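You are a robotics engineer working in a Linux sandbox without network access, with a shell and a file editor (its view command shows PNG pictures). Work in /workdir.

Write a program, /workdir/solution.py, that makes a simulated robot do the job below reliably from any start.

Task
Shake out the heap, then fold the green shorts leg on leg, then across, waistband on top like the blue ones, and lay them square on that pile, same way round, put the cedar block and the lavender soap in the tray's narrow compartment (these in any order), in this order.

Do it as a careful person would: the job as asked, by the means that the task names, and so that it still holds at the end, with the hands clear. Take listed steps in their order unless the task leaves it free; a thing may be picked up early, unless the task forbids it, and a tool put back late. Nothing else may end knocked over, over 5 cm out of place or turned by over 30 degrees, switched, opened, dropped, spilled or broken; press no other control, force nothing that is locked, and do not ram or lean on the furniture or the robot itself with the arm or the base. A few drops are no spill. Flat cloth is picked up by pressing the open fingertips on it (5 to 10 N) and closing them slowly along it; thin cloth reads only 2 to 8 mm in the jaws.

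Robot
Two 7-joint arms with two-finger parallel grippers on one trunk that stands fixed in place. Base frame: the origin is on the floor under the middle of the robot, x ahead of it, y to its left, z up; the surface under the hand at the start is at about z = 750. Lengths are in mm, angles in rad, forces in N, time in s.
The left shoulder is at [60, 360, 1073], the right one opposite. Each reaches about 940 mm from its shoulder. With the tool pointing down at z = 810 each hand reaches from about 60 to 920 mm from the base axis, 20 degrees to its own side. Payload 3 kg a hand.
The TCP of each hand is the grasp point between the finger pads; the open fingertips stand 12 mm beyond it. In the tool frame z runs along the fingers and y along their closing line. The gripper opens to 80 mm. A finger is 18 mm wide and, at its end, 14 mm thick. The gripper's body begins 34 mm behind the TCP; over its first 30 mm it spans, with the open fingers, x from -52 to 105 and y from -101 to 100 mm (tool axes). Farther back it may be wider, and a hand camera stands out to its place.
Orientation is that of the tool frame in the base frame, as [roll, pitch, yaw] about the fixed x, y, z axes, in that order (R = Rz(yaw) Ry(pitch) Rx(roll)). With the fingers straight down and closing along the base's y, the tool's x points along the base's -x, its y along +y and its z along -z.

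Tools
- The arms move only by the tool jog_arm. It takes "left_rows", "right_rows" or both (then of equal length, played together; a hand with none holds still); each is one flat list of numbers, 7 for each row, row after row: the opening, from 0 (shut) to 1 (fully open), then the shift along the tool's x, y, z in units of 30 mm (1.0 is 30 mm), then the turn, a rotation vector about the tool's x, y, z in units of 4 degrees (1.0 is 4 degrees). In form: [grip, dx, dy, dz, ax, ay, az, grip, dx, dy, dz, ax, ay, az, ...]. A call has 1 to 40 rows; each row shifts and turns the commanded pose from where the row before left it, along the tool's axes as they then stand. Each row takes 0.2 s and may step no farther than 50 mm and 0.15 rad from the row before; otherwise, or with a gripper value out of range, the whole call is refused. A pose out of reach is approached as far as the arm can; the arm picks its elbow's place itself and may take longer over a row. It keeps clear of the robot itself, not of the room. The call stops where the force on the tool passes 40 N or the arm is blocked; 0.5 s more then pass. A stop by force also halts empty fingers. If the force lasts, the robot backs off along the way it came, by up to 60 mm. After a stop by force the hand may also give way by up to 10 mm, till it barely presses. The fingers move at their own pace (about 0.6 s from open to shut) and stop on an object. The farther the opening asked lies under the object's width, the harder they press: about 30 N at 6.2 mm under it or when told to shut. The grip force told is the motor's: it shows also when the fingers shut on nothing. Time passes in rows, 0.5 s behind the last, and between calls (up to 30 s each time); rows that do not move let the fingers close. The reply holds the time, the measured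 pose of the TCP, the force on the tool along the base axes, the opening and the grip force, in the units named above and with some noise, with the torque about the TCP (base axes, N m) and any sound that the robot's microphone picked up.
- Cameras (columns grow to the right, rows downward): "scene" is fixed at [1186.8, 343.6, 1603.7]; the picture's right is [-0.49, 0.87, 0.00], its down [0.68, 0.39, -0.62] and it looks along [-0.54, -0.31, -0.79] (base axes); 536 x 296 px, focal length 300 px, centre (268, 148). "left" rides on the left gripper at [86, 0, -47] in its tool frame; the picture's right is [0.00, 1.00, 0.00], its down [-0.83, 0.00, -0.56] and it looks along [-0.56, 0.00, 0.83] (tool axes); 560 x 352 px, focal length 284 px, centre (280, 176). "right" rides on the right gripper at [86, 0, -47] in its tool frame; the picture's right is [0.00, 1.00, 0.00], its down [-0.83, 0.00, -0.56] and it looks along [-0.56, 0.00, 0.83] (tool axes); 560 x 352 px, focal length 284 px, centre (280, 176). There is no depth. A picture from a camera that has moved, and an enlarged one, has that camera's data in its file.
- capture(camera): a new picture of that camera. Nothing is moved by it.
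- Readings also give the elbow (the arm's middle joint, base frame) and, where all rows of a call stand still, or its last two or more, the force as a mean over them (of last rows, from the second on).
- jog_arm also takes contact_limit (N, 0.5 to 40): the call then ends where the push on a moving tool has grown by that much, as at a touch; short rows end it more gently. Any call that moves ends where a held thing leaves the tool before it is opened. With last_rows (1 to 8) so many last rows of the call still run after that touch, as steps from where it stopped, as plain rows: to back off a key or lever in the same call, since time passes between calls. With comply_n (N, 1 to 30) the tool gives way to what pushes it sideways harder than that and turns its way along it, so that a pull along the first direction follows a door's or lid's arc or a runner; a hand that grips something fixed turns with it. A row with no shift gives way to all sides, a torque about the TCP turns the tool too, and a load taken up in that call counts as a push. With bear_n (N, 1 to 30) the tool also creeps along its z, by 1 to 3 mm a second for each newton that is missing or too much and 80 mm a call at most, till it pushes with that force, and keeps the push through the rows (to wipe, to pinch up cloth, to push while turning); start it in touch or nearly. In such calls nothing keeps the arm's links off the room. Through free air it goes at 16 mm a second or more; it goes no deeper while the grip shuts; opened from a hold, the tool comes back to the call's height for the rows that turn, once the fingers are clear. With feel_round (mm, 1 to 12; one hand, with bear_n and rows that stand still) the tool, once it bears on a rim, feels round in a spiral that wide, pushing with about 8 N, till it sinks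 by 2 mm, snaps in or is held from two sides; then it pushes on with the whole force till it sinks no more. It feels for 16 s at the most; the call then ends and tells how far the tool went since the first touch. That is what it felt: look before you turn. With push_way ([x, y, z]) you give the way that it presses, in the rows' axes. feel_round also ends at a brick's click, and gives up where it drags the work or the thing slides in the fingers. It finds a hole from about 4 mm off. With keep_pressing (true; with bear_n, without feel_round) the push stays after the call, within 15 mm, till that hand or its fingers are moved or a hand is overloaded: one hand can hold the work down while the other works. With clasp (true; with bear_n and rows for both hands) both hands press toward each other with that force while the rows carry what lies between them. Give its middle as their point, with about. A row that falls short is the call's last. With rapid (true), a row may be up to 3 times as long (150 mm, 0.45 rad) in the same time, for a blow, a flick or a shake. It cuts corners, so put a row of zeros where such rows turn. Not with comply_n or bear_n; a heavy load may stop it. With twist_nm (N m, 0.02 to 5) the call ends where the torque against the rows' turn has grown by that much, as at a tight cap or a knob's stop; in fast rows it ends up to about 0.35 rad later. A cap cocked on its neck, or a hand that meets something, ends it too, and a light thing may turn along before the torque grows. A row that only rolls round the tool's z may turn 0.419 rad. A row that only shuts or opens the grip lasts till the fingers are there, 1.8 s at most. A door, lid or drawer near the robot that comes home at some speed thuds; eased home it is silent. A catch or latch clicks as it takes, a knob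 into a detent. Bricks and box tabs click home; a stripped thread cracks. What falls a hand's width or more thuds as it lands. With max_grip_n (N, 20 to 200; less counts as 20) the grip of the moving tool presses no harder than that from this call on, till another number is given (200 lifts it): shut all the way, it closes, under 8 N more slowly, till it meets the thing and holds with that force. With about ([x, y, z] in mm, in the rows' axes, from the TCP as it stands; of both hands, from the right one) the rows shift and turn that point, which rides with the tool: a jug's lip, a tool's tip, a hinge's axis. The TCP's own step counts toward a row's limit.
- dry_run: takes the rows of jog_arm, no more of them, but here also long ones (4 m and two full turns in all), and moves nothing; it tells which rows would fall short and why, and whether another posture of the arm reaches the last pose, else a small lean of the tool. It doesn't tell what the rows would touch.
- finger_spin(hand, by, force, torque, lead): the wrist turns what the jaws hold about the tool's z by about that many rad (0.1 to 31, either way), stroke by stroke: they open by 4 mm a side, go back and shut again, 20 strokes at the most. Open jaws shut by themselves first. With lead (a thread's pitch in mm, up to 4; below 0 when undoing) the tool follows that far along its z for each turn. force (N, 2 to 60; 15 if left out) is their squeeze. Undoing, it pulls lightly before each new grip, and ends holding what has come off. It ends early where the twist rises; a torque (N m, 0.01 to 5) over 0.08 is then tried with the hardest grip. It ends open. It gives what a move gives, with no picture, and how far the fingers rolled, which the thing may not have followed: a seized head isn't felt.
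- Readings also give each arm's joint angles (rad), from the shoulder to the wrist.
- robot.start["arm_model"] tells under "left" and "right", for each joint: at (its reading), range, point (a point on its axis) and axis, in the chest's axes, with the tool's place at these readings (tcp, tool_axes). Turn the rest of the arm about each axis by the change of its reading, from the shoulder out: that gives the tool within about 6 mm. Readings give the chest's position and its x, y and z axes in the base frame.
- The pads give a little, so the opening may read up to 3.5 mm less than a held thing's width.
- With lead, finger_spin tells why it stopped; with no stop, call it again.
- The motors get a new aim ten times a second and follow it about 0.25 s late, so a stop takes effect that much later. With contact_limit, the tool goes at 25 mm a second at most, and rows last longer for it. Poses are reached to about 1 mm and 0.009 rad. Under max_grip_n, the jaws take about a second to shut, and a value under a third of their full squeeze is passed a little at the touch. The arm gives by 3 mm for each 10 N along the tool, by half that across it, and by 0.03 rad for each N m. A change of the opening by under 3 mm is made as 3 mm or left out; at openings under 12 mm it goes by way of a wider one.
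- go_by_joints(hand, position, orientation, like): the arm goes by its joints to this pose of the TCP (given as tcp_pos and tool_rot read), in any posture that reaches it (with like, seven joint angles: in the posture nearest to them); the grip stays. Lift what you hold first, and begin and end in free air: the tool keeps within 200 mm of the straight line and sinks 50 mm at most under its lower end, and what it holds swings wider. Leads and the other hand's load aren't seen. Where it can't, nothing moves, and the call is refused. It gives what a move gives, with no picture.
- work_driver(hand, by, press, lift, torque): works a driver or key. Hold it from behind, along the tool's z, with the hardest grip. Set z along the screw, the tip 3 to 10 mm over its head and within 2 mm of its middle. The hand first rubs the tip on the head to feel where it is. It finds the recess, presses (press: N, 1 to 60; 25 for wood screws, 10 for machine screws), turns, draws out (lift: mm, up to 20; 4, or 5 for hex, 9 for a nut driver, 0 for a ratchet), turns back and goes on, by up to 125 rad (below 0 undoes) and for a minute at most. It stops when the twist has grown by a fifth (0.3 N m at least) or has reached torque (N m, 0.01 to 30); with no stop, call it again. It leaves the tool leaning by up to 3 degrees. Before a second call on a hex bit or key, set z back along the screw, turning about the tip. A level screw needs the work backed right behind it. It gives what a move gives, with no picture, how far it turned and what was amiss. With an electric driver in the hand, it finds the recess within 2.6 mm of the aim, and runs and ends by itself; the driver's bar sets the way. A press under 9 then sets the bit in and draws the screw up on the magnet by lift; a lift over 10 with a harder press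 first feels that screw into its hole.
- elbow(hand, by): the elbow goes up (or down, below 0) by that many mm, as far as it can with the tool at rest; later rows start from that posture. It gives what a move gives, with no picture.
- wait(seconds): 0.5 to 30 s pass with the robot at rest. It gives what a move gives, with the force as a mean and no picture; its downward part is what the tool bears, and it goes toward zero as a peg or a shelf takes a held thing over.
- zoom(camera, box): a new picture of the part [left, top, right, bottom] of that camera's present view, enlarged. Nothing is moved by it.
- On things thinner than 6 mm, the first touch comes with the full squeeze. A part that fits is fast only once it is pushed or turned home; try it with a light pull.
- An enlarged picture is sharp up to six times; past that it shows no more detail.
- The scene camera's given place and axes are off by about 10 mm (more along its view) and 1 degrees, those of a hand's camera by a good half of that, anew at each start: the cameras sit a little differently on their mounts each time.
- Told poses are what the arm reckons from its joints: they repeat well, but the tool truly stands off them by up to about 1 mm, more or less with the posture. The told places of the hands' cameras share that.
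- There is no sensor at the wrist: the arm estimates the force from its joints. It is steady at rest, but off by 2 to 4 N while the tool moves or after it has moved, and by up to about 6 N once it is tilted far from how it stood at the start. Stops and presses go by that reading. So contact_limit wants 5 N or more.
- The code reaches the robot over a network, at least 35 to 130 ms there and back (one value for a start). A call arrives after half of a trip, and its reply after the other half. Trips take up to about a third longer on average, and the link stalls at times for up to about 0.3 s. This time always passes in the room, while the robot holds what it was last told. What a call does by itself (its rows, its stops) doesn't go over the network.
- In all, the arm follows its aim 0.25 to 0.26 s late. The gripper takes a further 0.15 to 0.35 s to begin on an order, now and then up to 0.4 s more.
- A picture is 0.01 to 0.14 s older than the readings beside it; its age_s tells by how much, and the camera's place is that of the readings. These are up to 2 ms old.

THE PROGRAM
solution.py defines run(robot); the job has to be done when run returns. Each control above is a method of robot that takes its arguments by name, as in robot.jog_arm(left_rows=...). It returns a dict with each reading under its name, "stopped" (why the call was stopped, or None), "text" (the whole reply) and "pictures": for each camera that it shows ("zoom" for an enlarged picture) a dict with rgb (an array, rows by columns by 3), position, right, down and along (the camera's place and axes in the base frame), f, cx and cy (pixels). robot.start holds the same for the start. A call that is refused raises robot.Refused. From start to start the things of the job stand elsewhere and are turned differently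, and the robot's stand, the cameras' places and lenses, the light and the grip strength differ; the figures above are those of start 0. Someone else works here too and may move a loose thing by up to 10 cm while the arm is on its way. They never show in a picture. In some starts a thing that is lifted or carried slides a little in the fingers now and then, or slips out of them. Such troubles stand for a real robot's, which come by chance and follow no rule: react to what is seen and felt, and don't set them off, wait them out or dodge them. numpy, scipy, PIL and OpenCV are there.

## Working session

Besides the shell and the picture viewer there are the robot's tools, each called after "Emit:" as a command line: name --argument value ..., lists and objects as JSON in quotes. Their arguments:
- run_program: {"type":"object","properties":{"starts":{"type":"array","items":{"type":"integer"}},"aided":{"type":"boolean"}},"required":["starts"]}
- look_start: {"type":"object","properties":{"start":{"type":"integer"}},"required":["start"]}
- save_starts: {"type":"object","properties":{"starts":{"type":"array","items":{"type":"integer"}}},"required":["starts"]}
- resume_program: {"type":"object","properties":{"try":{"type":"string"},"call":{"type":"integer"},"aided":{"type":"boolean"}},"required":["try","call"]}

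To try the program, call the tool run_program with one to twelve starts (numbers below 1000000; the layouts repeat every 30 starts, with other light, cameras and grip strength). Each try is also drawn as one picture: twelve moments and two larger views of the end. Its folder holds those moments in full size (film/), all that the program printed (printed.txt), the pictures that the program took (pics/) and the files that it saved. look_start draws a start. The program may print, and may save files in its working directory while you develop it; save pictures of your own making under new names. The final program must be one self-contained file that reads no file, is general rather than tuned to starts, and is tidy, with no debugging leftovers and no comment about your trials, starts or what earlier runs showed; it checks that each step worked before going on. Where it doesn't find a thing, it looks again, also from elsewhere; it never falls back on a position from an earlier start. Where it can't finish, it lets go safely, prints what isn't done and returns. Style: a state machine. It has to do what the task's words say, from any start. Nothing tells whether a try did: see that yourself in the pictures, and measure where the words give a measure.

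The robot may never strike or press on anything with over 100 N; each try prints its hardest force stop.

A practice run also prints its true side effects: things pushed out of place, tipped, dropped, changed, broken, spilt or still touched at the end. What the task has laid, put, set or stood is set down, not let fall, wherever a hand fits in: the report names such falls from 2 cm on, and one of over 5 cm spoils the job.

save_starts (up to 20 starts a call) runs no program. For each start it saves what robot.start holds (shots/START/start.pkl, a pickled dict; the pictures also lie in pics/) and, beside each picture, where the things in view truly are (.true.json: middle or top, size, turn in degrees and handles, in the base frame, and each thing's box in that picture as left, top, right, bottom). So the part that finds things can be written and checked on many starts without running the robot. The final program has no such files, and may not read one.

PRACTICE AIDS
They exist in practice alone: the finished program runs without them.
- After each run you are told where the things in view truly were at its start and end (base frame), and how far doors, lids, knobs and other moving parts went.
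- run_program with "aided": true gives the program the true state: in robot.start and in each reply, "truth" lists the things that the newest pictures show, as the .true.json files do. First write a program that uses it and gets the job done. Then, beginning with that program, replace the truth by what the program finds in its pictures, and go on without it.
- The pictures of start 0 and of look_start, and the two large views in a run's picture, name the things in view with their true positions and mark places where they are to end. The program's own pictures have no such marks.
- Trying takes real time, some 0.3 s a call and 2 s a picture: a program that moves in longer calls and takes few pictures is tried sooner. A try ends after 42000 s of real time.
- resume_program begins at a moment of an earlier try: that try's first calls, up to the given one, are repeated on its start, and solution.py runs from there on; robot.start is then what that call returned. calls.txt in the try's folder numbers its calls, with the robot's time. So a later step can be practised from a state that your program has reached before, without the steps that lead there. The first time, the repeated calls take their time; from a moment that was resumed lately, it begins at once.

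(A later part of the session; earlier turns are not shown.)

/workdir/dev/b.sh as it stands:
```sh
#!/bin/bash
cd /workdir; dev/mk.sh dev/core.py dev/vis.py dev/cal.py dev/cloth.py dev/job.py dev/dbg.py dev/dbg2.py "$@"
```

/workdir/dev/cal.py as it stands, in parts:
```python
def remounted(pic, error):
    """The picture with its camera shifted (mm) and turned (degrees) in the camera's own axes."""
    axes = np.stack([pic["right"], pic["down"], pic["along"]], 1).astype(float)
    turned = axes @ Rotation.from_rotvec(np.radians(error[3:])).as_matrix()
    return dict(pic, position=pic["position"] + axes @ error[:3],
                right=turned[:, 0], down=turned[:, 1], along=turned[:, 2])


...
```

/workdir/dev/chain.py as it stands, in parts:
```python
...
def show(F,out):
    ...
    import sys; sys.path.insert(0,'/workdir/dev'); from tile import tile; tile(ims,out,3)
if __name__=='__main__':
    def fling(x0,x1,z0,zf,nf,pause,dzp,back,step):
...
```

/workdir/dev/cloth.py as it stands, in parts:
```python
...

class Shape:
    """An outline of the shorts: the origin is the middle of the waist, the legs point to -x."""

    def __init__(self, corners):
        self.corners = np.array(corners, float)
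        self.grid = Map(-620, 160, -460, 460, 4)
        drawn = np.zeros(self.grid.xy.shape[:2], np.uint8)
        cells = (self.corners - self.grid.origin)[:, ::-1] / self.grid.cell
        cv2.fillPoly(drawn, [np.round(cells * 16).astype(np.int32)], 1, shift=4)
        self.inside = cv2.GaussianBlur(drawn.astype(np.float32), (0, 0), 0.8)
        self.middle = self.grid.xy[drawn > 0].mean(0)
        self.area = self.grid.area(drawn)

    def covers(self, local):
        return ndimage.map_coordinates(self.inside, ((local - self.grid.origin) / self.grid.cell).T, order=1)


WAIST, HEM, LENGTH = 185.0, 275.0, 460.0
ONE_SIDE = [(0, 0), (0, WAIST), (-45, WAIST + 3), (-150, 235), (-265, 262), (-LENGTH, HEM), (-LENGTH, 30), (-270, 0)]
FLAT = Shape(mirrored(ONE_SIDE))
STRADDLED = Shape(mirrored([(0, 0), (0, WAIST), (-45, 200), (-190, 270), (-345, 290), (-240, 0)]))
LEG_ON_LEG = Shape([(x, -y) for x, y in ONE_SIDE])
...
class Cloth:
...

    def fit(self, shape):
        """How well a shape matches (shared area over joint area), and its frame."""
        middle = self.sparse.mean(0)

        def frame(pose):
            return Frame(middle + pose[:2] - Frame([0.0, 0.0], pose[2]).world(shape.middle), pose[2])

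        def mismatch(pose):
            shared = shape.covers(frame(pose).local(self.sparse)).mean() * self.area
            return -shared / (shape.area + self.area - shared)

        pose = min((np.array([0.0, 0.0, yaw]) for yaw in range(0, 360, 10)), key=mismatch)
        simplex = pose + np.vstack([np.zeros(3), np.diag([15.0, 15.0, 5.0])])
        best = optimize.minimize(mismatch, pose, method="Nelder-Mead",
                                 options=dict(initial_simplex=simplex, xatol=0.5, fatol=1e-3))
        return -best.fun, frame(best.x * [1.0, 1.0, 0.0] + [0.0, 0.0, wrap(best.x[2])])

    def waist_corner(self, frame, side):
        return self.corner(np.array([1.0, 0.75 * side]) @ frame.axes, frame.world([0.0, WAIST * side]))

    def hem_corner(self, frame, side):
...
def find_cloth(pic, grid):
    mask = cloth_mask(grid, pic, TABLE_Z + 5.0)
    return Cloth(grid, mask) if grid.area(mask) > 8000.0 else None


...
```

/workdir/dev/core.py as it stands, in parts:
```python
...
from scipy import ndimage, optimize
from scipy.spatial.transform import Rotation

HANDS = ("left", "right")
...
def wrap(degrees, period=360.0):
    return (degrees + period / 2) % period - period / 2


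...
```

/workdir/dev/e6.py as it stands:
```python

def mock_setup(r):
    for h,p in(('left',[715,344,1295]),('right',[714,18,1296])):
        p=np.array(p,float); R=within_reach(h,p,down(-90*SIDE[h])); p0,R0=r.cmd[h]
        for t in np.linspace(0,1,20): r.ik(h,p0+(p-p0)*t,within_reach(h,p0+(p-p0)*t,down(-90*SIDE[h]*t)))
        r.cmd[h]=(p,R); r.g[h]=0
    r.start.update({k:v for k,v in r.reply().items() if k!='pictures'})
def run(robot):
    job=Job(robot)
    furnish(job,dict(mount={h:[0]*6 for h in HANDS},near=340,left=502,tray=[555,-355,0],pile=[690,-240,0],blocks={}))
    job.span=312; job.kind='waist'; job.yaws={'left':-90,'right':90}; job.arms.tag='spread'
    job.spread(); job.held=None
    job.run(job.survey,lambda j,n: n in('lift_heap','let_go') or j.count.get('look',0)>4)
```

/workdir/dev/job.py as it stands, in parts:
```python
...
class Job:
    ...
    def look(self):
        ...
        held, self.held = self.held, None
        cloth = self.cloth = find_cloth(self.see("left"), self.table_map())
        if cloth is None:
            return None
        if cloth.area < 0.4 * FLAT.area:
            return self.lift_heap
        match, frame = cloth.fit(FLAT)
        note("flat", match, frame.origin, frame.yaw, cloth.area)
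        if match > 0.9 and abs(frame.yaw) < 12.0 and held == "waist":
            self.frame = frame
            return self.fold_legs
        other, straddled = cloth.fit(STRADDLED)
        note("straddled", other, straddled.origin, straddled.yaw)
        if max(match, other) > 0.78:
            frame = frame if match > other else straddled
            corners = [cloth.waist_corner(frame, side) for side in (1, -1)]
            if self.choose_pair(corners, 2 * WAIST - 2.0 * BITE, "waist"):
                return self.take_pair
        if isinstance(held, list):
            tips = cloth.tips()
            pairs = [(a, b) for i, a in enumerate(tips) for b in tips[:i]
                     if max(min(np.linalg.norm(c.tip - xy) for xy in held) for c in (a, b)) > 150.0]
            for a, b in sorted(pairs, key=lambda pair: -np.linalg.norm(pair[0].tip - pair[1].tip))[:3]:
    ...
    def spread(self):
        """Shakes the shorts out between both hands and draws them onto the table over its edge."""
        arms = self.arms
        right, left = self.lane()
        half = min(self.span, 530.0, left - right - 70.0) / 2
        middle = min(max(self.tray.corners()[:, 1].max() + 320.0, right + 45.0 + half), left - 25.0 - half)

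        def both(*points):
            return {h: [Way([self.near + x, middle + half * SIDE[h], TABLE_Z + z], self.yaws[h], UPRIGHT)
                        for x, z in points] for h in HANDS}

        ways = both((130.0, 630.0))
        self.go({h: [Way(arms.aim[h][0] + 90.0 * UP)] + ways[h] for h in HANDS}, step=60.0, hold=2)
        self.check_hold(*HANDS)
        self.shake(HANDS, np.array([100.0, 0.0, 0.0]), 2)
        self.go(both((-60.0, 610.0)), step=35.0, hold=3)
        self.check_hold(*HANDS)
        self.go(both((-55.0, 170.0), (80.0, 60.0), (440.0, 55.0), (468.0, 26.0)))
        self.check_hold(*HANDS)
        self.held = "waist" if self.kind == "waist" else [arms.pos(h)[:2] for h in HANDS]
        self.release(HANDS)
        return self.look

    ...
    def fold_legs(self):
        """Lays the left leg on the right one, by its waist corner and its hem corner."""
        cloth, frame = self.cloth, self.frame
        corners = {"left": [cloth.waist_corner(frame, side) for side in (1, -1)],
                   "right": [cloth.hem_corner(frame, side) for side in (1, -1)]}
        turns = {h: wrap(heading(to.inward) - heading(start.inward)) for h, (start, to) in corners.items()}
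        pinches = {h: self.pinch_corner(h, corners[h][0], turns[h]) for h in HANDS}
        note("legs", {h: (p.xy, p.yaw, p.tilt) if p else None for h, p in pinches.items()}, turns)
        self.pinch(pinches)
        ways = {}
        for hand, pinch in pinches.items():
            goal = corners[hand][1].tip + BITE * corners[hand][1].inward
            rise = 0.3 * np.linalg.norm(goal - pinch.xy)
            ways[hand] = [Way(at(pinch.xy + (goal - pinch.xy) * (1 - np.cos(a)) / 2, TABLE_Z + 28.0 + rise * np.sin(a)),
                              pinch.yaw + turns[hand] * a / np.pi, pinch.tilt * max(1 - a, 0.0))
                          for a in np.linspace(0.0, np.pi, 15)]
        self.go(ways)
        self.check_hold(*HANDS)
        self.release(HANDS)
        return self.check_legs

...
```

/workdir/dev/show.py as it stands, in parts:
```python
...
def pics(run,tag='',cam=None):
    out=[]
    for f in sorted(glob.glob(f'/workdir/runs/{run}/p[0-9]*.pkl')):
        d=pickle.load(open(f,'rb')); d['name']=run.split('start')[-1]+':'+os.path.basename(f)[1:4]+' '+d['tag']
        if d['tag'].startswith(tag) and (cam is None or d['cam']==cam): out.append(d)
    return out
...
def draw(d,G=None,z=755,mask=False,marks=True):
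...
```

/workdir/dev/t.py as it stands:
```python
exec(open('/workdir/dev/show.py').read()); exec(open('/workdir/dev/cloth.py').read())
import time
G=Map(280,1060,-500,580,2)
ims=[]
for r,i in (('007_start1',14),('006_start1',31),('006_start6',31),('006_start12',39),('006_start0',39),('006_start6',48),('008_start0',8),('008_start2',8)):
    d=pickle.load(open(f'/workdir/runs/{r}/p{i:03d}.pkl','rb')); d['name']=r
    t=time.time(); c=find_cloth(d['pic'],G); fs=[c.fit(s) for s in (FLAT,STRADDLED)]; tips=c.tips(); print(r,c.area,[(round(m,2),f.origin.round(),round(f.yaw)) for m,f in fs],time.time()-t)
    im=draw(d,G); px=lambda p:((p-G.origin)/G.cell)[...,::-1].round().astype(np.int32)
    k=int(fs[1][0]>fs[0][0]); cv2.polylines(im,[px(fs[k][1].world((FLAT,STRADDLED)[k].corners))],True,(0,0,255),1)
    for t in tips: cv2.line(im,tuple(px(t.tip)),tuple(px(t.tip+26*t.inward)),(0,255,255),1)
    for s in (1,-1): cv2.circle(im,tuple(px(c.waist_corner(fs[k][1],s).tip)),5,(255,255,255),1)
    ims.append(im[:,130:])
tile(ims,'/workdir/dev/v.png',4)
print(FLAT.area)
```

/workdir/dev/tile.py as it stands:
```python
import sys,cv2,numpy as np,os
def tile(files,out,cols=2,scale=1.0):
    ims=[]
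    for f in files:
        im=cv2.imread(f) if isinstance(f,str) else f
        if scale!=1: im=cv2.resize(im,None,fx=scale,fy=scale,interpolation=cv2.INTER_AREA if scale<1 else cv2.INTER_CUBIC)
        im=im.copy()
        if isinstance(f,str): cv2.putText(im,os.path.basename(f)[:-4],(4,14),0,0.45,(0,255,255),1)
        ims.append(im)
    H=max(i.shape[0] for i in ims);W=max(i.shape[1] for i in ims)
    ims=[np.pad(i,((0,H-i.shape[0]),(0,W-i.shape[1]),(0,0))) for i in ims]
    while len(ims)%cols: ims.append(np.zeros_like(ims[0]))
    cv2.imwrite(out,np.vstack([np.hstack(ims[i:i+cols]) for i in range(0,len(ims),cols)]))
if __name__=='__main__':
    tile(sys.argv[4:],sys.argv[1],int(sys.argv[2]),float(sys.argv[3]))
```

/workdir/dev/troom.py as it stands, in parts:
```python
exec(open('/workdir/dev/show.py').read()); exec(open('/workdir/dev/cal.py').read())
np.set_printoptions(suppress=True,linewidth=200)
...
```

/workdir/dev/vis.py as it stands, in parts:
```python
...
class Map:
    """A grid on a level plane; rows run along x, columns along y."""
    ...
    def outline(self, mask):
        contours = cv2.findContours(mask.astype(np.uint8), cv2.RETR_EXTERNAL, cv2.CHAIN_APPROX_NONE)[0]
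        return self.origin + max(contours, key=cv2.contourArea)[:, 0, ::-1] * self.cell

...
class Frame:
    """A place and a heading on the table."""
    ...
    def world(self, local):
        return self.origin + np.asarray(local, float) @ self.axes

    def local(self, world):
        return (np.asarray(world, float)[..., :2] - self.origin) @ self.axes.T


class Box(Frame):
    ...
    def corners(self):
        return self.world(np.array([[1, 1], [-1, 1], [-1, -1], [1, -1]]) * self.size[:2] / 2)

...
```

View /workdir/dev/v.png

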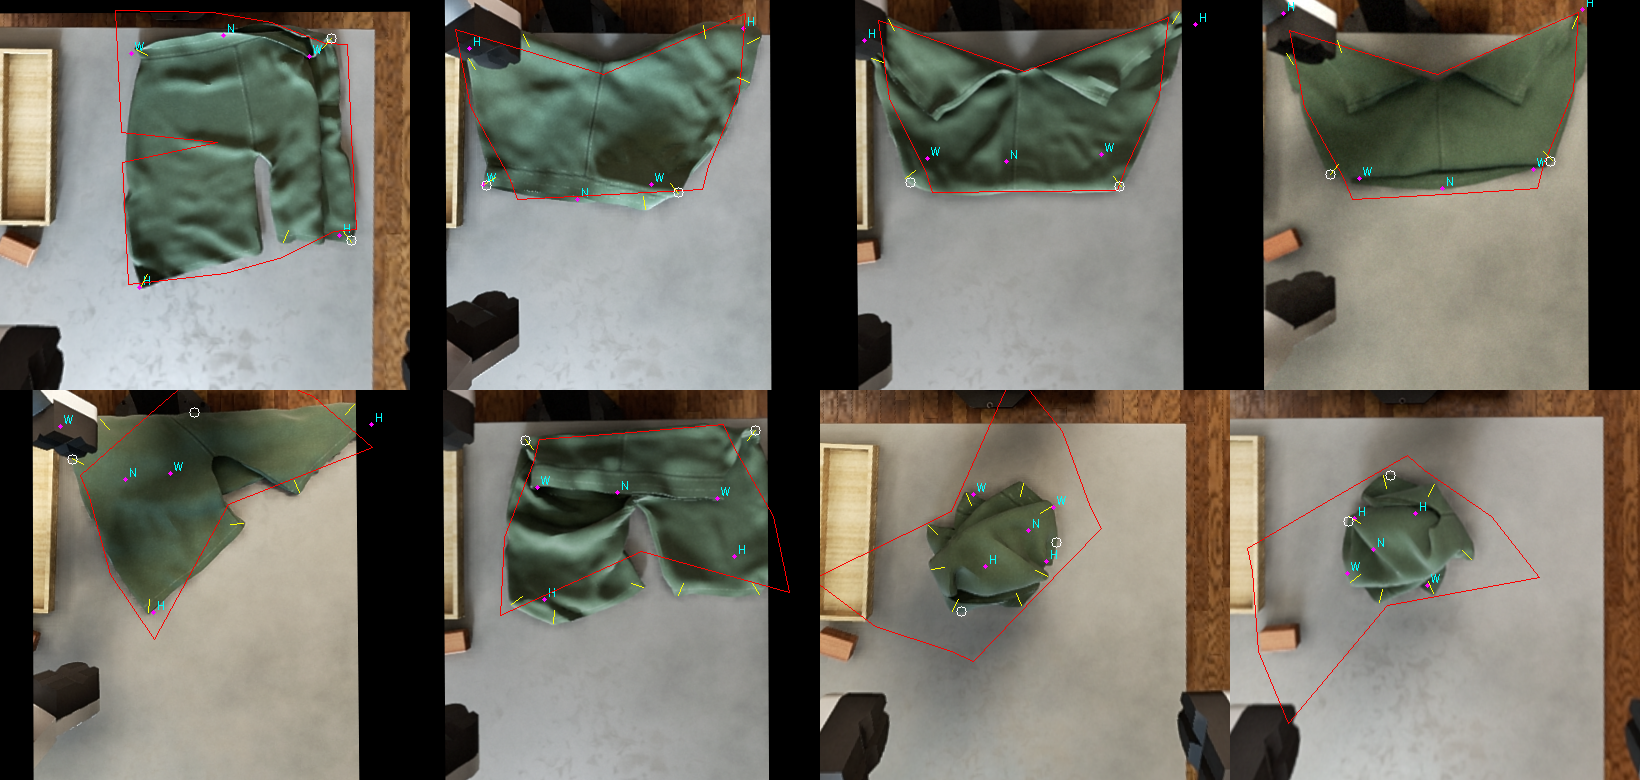

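```bash
cd /workdir; python3 - <<'E'
s=open('dev/cloth.py').read()
a=s.index('class Shape:'); b=s.index('WAIST, HEM')
s=s[:a]+'''class Shape:
    """An outline of the shorts: the origin is the middle of the waist, the legs point to -x."""

    def __init__(self, corners):
        self.corners = np.array(corners, float)
        edges = zip(self.corners, np.roll(self.corners, -1, 0))
        self.outline = np.vstack([np.linspace(a, b, int(np.linalg.norm(b - a) / 2), False) for a, b in edges])
        self.tree = cKDTree(self.outline)
        moments = cv2.moments(self.corners.astype(np.float32))
        self.area = moments["m00"]
        self.middle = np.array([moments["m10"], moments["m01"]]) / self.area


'''+s[b:]
a=s.index('    def fit(self'); b=s.index('    def waist_corner')
s=s[:a]+'''    def fit(self, shape):
        """The mean gap between the shape's outline and the cloth's at their best match, and that frame."""
        tree, seen, drawn = cKDTree(self.outline), self.outline[::7], shape.outline[::7]

        def frame(pose):
            return Frame(pose[:2] - Frame([0.0, 0.0], pose[2]).world(shape.middle), wrap(pose[2]))

        def gaps(pose):
            placed = frame(pose)
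            return np.concatenate([shape.tree.query(placed.local(seen))[0], tree.query(placed.world(drawn))[0]])

        poses = [np.array([*self.sparse.mean(0), yaw]) for yaw in range(0, 360, 10)]
        means = np.array([gaps(pose).mean() for pose in poses])
        lows = [i for i in np.argsort(means) if means[i] <= min(means[i - 1], means[(i + 1) % 36])]
        fits = [optimize.least_squares(gaps, poses[i], loss="soft_l1", f_scale=10.0, x_scale=[1.0, 1.0, 0.2],
                                       max_nfev=12) for i in lows[:3]]
        best = min(fits, key=lambda fit: fit.fun.mean())
        return best.fun.mean(), frame(best.x)

'''+s[b:]
open('dev/cloth.py','w').write(s)
s=open('dev/core.py').read()
s=s.replace("from scipy.spatial.transform","from scipy.spatial import cKDTree\nfrom scipy.spatial.transform",1)
open('dev/core.py','w').write(s)
s=open('dev/job.py').read()
s=s.replace("match > 0.9 and","match < 12.0 and").replace("max(match, other) > 0.78","min(match, other) < 26.0").replace("frame if match > other","frame if match < other")
open('dev/job.py','w').write(s)
E
sed -i 's/k=int(fs\[1\]\[0\]>fs/k=int(fs[1][0]<fs/' dev/t.py; python3 dev/t.py; dev/b.sh dev/e6.py; python3 dev/mock.py 1; cat /tmp/mock/log.txt | cut -c1-200
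```

```text
007_start1 189088.0 [(np.float64(17.15), array([340., 202.]), -168), (np.float64(36.4), array([530.,  40.]), -107)] 0.16337871551513672
006_start1 152540.0 [(np.float64(37.15), array([707.,  64.]), -18), (np.float64(17.2), array([667., 155.]), 2)] 0.13182282447814941
006_start6 157028.0 [(np.float64(41.89), array([722.,  94.]), -15), (np.float64(9.47), array([664., 168.]), 0)] 0.13172054290771484
006_start12 137044.0 [(np.float64(48.67), array([720., 113.]), -14), (np.float64(12.82), array([665., 193.]), 4)] 0.12758374214172363
006_start0 126600.0 [(np.float64(49.1), array([770., 205.]), 1), (np.float64(27.56), array([326.,  60.]), -140)] 0.13986587524414062
006_start6 169652.0 [(np.float64(28.25), array([267., 179.]), -172), (np.float64(25.49), array([363., 198.]), -175)] 0.15216755867004395
008_start0 49076.0 [(np.float64(108.12), array([938.,  69.]), 11), (np.float64(83.59), array([747., 116.]), 22)] 0.08946895599365234
008_start2 45664.0 [(np.float64(110.74), array([867., -50.]), -44), (np.float64(86.87), array([431.,  83.]), -160)] 0.0920259952545166
217370.0
call 2 SHORT {'right': (5, 8, array([144.91,   0.34]), array([ 570.,   29., 1380.]), array([ 0.65,  0.9 ,  0.01,  0.55, -0.  ,  2.4 , -0.92]))}
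clock 22.000000000000004 calls 16
[1 2.4s 0r] spread L(470 341 1380) g4.0 f(0 0 0) R(470 29 1380) g4.0 f(0 0 0) | 530 158 751 / 550 50 751 / 561 39 783 / 470 115 752 / 610 37 807 0.22 854.0 
[2 4.6s 0r] spread L(470 341 1380) g4.0 f(0 0 0) R(470 29 1380) g4.0 f(0 0 0) | 530 158 751 / 550 50 751 / 561 39 783 / 470 115 752 / 610 37 807 0.22 854.0 
[3 7.0s 0r] spread L(280 341 1360) g4.0 f(0 0 0) R(280 29 1360) g4.0 f(0 0 0) | 530 158 751 / 550 50 751 / 561 39 783 / 470 115 752 / 610 37 807 0.22 854.0 
[4 13.4s 0r] spread L(808 341 776) g4.0 f(0 0 0) R(808 29 776) g4.0 f(0 0 0) | 530 158 751 / 550 50 751 / 561 39 783 / 470 115 752 / 610 37 807 0.22 854.0 
[5 14.2s 0r] spread L(808 341 776) g36.0 f(0 0 0) R(808 29 776) g36.0 f(0 0 0) | 530 158 751 / 550 50 751 / 561 39 783 / 470 115 752 / 610 37 807 0.22 854.0 
[6 16.6s 1r] survey L(600 214 1152) g80.0 f(0 0 0) R(600 -437 1098) g80.0 f(0 0 0) | 530 158 751 / 550 50 751 / 561 39 783 / 470 115 752 / 610 37 807 0.22 854.0 
[7] capture left survey
[8] capture right survey
[9 18.4s 1r] survey L(649 110 1116) g80.0 f(0 0 0) R(666 -330 1086) g80.0 f(0 0 0) | 530 158 751 / 550 50 751 / 561 39 783 / 470 115 752 / 610 37 807 0.22 854.0 
[10] capture left survey
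[11] capture right survey
[12 21.2s 1r] survey L(453 190 1264) g80.0 f(0 0 0) R(534 -340 1126) g80.0 f(0 0 0) | 530 158 751 / 550 50 751 / 561 39 783 / 470 115 752 / 610 37 807 0.22 854.0 
[13] capture left survey
[14] capture right survey
ROOM {'mount': {'left': [0.033, 0.112, -0.193, 0.004, 0.0, -0.003], 'right': [0.165, 0.04, -0.245, -0.001, -0.018, 0.003]}, 'near': 268.0, 'left': 518.0, 'tray': [529.2, -347.5, 0.0], 'pile': [660.1, 
[15 22.0s 4r] look L(453 190 1264) g80.0 f(0 0 0) R(534 -340 1126) g80.0 f(0 0 0) | 530 158 751 / 550 50 751 / 561 39 783 / 470 115 752 / 610 37 807 0.22 854.0 
[16] capture left look
```

```bash
cd /workdir; python3 - <<'E'
s=open('dev/job.py').read()
s=s.replace("both((130.0, 630.0))","both((190.0, 590.0))").replace("np.array([100.0, 0.0, 0.0]), 2","np.array([-100.0, 0.0, 0.0]), 2").replace("both((-60.0, 610.0))","both((-60.0, 580.0))")
open('dev/job.py','w').write(s)
E
dev/b.sh dev/e6.py; python3 dev/mock.py 1
```

```text
clock 22.000000000000004 calls 16
```

Emit:
resume_program --try "006_start1" --call 38 --aided true

```text
start 1: the program ran to its end; ended at 220 s after 49 calls; force stops 0; side effects: shorts is still touched; picture: runs/009_start1/film.png
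truly, at the start (base frame, mm): green shorts middle [576.0, 117.0, 781.0], its own corners (two of the hem, then the upper outer ends) [[530.0, 158.0, 751.0], [550.0, 50.0, 751.0], [561.0, 39.0, 783.0], [470.0, 115.0, 752.0]], the middle of its top edge [610.0, 37.0, 807.0], 22% lying open; cedar block middle [778.0, -206.0, 761.0], turned -113.0 degrees; tray's narrow compartment top [556.0, -186.0, 756.0], turned -90.0 degrees; lavender soap middle [781.0, -307.0, 762.0], turned -97.0 degrees; folded blue shorts middle [555.0, -400.0, 780.0], turned -90.0 degrees; pine linen tray middle [555.0, -355.0, 762.0], turned -90.0 degrees; folded blue shorts middle [539.0, -412.0, 764.0], turned -91.0 degrees
truly, at the end (base frame, mm): green shorts middle [607.0, 162.0, 757.0], its own corners (two of the hem, then the upper outer ends) [[391.0, 372.0, 761.0], [392.0, -118.0, 766.0], [808.0, -8.0, 754.0], [769.0, 317.0, 757.0]], the middle of its top edge [722.0, 156.0, 752.0], 77% lying open; cedar block middle [778.0, -206.0, 761.0], turned -113.0 degrees; tray's narrow compartment top [556.0, -186.0, 756.0], turned -90.0 degrees; lavender soap middle [781.0, -307.0, 762.0], turned -97.0 degrees; pine linen tray middle [555.0, -355.0, 762.0], turned -90.0 degrees
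```

```bash
cd /workdir; cat > dev/l.sh <<'E'
#!/bin/bash
grep -v 'capture\|zoom' /workdir/runs/$1/log.txt | sed 's/; the commanded pose.*//' | cut -c1-${2:-210}
E
chmod +x dev/l.sh; dev/l.sh 009_start1; cat > dev/v5.py <<'E'
import sys
exec(open('/workdir/dev/show.py').read()); exec(open('/workdir/dev/cal.py').read()); exec(open('/workdir/dev/cloth.py').read())
def room(run):
    try: return pickle.load(open(f'/workdir/runs/{run}/room.pkl','rb'))
    except Exception: return None
def cal(run,d):
    r=room(run)
    if r and d['cam'] in HANDS: d['pic']=remounted(d['pic'],np.array(r['mount'][d['cam']]))
    return d
def top(run,d,G=Map(290,930,-200,540,2),fit=True):
    d=cal(run,d); im=draw(d,G); px=lambda p:((p-G.origin)/G.cell)[...,::-1].round().astype(np.int32)
    c=find_cloth(d['pic'],G)
    if c and fit and c.area>8e4:
        fs=[(*c.fit(s),s) for s in (FLAT,STRADDLED,LEG_ON_LEG)]; m,f,s=min(fs,key=lambda x:x[0])
        if m<30: cv2.polylines(im,[px(f.world(s.corners))],True,(0,0,255),1)
        cv2.putText(im,' '.join('%.0f'%x[0] for x in fs)+' a%.0f'%(c.area/1e3),(3,im.shape[0]-5),0,.42,(0,0,0),1)
    return im
if __name__=='__main__':
    ims=[]
    for run in sys.argv[1:]:
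        ims+=[top(run,d) for d in pics(run,'','left') if d['tag'] in('look','check_legs')]
    tile(ims,'/workdir/dev/v.png',5)
E
python3 dev/v5.py 009_start1
```

```text
[1 80.2s 54r] spread L(530 344 1340) g5.3 f(0 0 0) R(532 26 1340) g2.7 f(-1 1 -3) | 540 433 917 / 580 53 859 / 535 29 1312 / 546 375 1299 / 561 222 1309 0.16 1358.0 
[2 82.8s 80r] spread L(531 344 1340) g5.3 f(0 -1 -1) R(533 26 1339) g2.7 f(0 2 -1) | 671 401 937 / 662 76 873 / 536 29 1311 / 555 376 1300 / 565 222 1311 0.32 1358.0 
[3 85.6s 108r] spread L(280 343 1330) g5.3 f(1 -0 -1) R(282 26 1329) g2.7 f(-0 0 0) | 249 440 908 / 327 47 845 / 283 28 1301 / 293 374 1288 / 309 222 1294 0.14 1348.0 
[4 92.7s 182r] spread L(809 347 777) g5.3 f(-2 -0 0) R(811 25 776) g2.7 f(-1 1 -1) | 408 467 768 / 351 16 765 / 821 33 751 / 794 381 751 / 842 224 752 0.82 796.0 
[5 93.9s 193r] spread L(810 346 777) g36.5 f(-1 0 0) R(811 25 776) g35.7 f(-1 2 -1) | 408 467 768 / 351 16 765 / 823 33 753 / 795 380 751 / 848 221 751 0.83 795.0 
[6 96.8s 200r] survey L(601 219 1152) g80.2 f(0 -1 2) R(601 -441 1097) g80.2 f(0 1 0) | 408 467 768 / 351 16 765 / 823 33 754 / 795 380 751 / 848 221 751 0.83 795.0 
[9 98.7s 203r] survey L(650 115 1117) g80.2 f(0 0 1) R(668 -333 1085) g80.2 f(0 -1 1) | 408 467 768 / 351 16 765 / 823 33 754 / 795 380 751 / 848 221 751 0.83 795.0 
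[12 101.6s 206r] survey L(453 194 1264) g80.2 f(1 -1 0) R(536 -344 1125) g80.2 f(1 1 1) | 408 467 768 / 351 16 765 / 823 33 754 / 795 380 751 / 848 221 751 0.83 795.0 
ROOM {'mount': {'left': [-4.222, 6.077, 3.256, 0.151, -0.128, -0.633], 'right': [-0.873, 3.627, -2.099, -0.472, -0.211, -0.958]}, 'near': 340.0, 'left': 504.0, 'tray': [556.2, -355.8, 0.0], 'pile': [689.4, -244
[15 104.5s 211r] look L(454 194 1264) g80.2 f(-1 -0 1) R(536 -344 1126) g80.2 f(1 1 -1) | 408 467 768 / 351 16 765 / 823 33 754 / 795 380 751 / 848 221 751 0.83 795.0 
  # flat 10.089 [846.5 219.9] -6.44 204724.0
  # straddled 41.315 [791.5 278.8] 12.617
[17 108.1s 215r] take_pair L(817 410 873) g63.8 f(-0 -0 2) R(806 52 876) g63.8 f(-1 1 -1) | 408 467 768 / 351 16 765 / 823 33 754 / 795 380 751 / 848 221 751 0.83 795.0 
[18 109.4s 219r] take_pair L(818 410 777) g63.8 f(0 -0 2) R(798 52 777) g63.8 f(-2 1 1) | 408 467 768 / 351 16 765 / 823 33 753 / 795 380 751 / 848 221 752 0.83 794.0 
[19 118.2s 282r] take_pair L(818 409 765) g6.1 f(-1 -1 6) R(807 55 768) g3.0 f(-2 2 7) | 410 469 768 / 356 14 765 / 830 45 756 / 788 384 751 / 841 229 751 0.82 786.0 
[20 121.5s 310r] spread L(529 344 1335) g4.6 f(0 -1 -1) R(532 28 1338) g3.0 f(-0 0 -2) | 566 379 942 / 467 -63 903 / 541 17 1314 / 507 320 1308 / 539 187 1240 0.14 1350.0 
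[21 124.2s 332r] spread L(530 343 1335) g4.6 f(0 1 -0) R(534 28 1336) g3.0 f(1 0 -0) | 763 361 1043 / 631 9 908 / 543 16 1313 / 513 320 1308 / 546 186 1240 0.35 1350.0 
[22 127.0s 351r] spread L(279 342 1326) g4.6 f(-1 -1 -1) R(283 29 1329) g3.0 f(1 -1 0) | 242 374 926 / 283 -56 893 / 292 16 1305 / 259 320 1298 / 286 185 1229 0.15 1340.0 
[23 133.4s 423r] spread L(807 344 772) g4.6 f(-1 -0 -0) R(809 23 773) g3.0 f(-2 1 1) | 401 403 756 / 368 -88 766 / 818 18 751 / 781 316 752 / 723 177 752 0.74 796.0 
[24 134.5s 446r] spread L(807 344 773) g36.5 f(-1 -1 -0) R(809 23 772) g35.7 f(-0 -0 1) | 400 403 756 / 368 -88 766 / 825 30 752 / 779 321 751 / 722 177 751 0.75 793.0 
[25 138.1s 469r] look L(452 191 1259) g36.5 f(-0 0 0) R(534 -338 1125) g35.7 f(-2 1 -1) | 400 403 756 / 368 -88 766 / 820 20 753 / 779 321 751 / 722 177 751 0.75 794.0 
  # flat 17.092 [820.7 169.8] -1.022 185772.0
  # straddled 34.036 [726.9 159.5] -4.032
[27 141.1s 473r] take_pair L(805 336 870) g64.2 f(-0 -0 3) R(800 31 874) g63.8 f(-2 -0 1) | 400 403 756 / 368 -88 766 / 820 20 753 / 779 321 751 / 722 177 751 0.75 794.0 
[28 142.6s 487r] take_pair L(806 337 772) g64.2 f(-1 0 0) R(793 32 773) g63.8 f(-1 1 1) | 400 403 756 / 368 -88 766 / 822 21 752 / 779 321 751 / 722 177 752 0.75 793.0 
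[29 150.9s 718r] take_pair L(806 338 763) g6.5 f(-2 1 7) R(800 32 767) g7.2 f(-2 2 8) | 406 403 756 / 369 -88 766 / 810 18 755 / 780 323 755 / 726 174 753 0.75 795.0 
[30 154.5s 814r] spread L(531 345 1336) g6.1 f(-1 -1 -1) R(531 29 1335) g6.1 f(-2 -1 -3) | 584 355 952 / 527 -34 924 / 531 14 1314 / 508 329 1325 / 544 182 1246 0.14 1365.0 
[31 157.1s 876r] spread L(533 344 1335) g6.1 f(1 0 -1) R(533 28 1334) g6.1 f(-2 1 -0) | 725 311 1004 / 684 -67 966 / 534 13 1313 / 512 327 1322 / 560 181 1244 0.34 1361.0 
[32 159.8s 936r] spread L(281 345 1327) g6.1 f(0 -0 -2) R(281 29 1326) g6.1 f(-2 0 -3) | 270 337 929 / 252 -14 911 / 280 13 1306 / 259 328 1315 / 286 181 1231 0.13 1354.0 
[33 166.2s 1098r] spread L(808 342 772) g6.1 f(-1 0 1) R(808 24 771) g3.4 f(-2 -1 1) | 396 354 761 / 388 -105 766 / 816 11 752 / 785 328 759 / 720 172 753 0.74 798.0 
[34 167.6s 1127r] spread L(808 342 772) g36.1 f(-1 0 1) R(808 25 773) g35.0 f(0 1 3) | 396 354 761 / 388 -105 766 / 814 9 751 / 781 336 755 / 720 172 753 0.75 795.0 
[35 171.5s 1152r] look L(454 191 1262) g36.1 f(-0 -0 1) R(535 -337 1124) g35.3 f(-0 0 1) | 396 354 761 / 388 -105 766 / 808 3 752 / 781 336 755 / 720 172 753 0.75 795.0 
  # flat 17.508 [825.3 165.9] 0.539 184836.0
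  # straddled 36.209 [735.5 153.2] -2.884
[37 175.3s 1157r] take_pair L(818 337 869) g63.8 f(-0 0 0) R(794 15 871) g63.5 f(-0 -1 0) | 396 354 761 / 388 -105 766 / 808 3 752 / 781 336 755 / 720 172 753 0.75 795.0 
[38 177.4s 1180r] take_pair L(817 337 772) g63.8 f(0 -1 2) R(788 16 773) g63.5 f(-3 -0 2) | 396 354 761 / 388 -105 766 / 809 3 751 / 781 336 755 / 720 172 753 0.75 795.0 
[39 185.8s 1382r] take_pair L(817 338 763) g2.7 f(-3 1 6) R(793 16 767) g5.3 f(-1 -0 7) | 396 354 761 / 388 -105 766 / 803 2 753 / 778 325 760 / 727 163 753 0.76 791.0 
[40 189.1s 1456r] spread L(531 344 1337) g2.7 f(-0 -0 -1) R(532 26 1336) g4.9 f(1 1 -0) | 554 352 925 / 543 -65 933 / 533 13 1317 / 511 326 1316 / 535 166 1244 0.13 1356.0 
[41 192.0s 1519r] spread L(531 344 1337) g2.7 f(0 0 -1) R(532 25 1337) g4.9 f(-0 0 -0) | 699 366 969 / 667 -78 967 / 533 12 1317 / 515 326 1316 / 527 165 1243 0.25 1356.0 
[42 194.8s 1586r] spread L(282 344 1328) g2.7 f(0 -2 -1) R(282 25 1327) g4.9 f(-1 0 -0) | 253 340 914 / 216 -33 920 / 284 11 1308 / 261 326 1308 / 278 164 1233 0.14 1346.0 
[43 201.5s 1740r] spread L(808 344 772) g2.7 f(-0 0 0) R(808 24 771) g3.4 f(-0 -0 0) | 389 373 761 / 392 -118 766 / 816 14 753 / 775 328 763 / 716 162 753 0.76 795.0 
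[44 202.8s 1772r] spread L(808 344 772) g36.5 f(0 0 0) R(809 25 774) g35.7 f(-2 2 2) | 389 373 761 / 392 -118 766 / 812 4 752 / 773 332 756 / 716 162 752 0.77 796.0 
[45 206.7s 1814r] look L(454 191 1262) g36.5 f(0 0 1) R(537 -340 1123) g36.5 f(-1 -0 -1) | 389 373 761 / 392 -118 766 / 805 -8 752 / 773 332 757 / 718 161 752 0.78 796.0 
  # flat 13.87 [824.4 164.3] 1.883 192308.0
  # straddled 36.357 [730.7 153.1] 0.202
[47 209.8s 1819r] take_pair L(803 334 869) g64.6 f(-0 -0 1) R(802 6 870) g64.2 f(0 -0 -0) | 389 373 761 / 392 -118 766 / 805 -8 752 / 773 332 757 / 718 161 752 0.78 796.0 
[48 211.9s 1846r] take_pair L(803 334 773) g64.6 f(-0 0 1) R(795 6 772) g64.2 f(0 -0 1) | 389 373 761 / 392 -118 766 / 806 -8 752 / 773 332 757 / 718 161 752 0.78 796.0 
[49 219.7s 2033r] take_pair L(804 334 763) g0.0 f(-3 1 7) R(800 5 767) g4.9 f(-1 -1 7) | 391 372 761 / 392 -118 766 / 808 -8 754 / 769 317 757 / 722 156 752 0.77 796.0 
  # MISHAP the cloth is not in the fingers
```

View /workdir/dev/v.png

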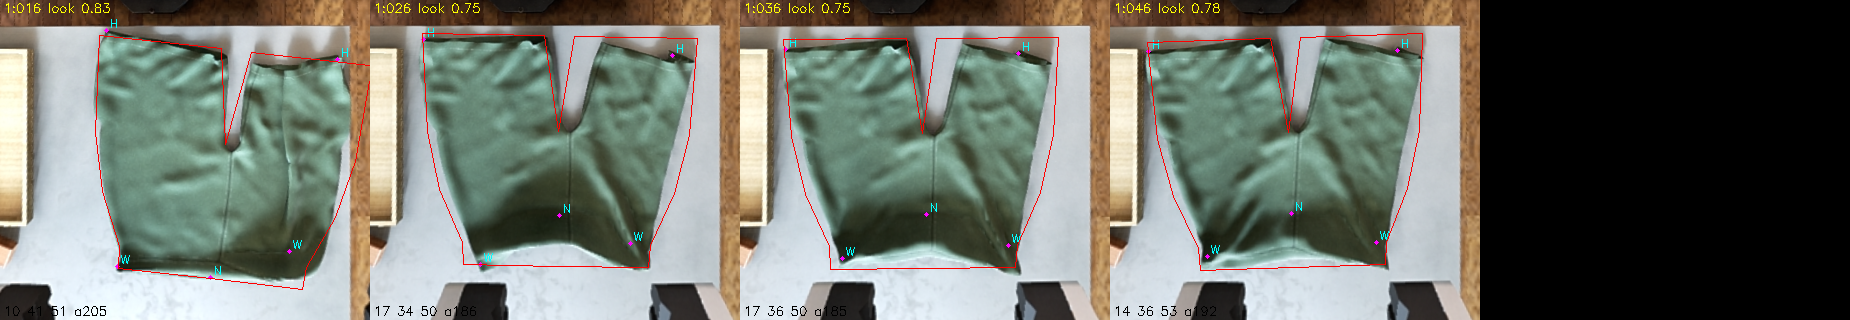

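```bash
cd /workdir; cat > dev/t.py <<'E'
exec(open('/workdir/dev/v5.py').read().split("if __name__")[0])
G=Map(320,900,-170,520,0.8); run='009_start1'
ims=[]
for d in [d for d in pics(run,'look','left')]:
    im=top(run,d,G,False)
    for x in range(400,900,100): cv2.line(im,(0,int((x-320)/.8)),(12,int((x-320)/.8)),(0,0,255),1); cv2.putText(im,str(x),(14,int((x-320)/.8)+4),0,.4,(0,0,255))
    for y in range(-100,520,100): cv2.line(im,(int((y+170)/.8),im.shape[0]-12),(int((y+170)/.8),im.shape[0]),(0,0,255),1); cv2.putText(im,str(y),(int((y+170)/.8)+2,im.shape[0]-4),0,.4,(0,0,255))
    ims.append(im)
tile([ims[0],ims[3]],'/workdir/dev/v.png',2)
E
python3 dev/t.py
```

```text
(no output)
```

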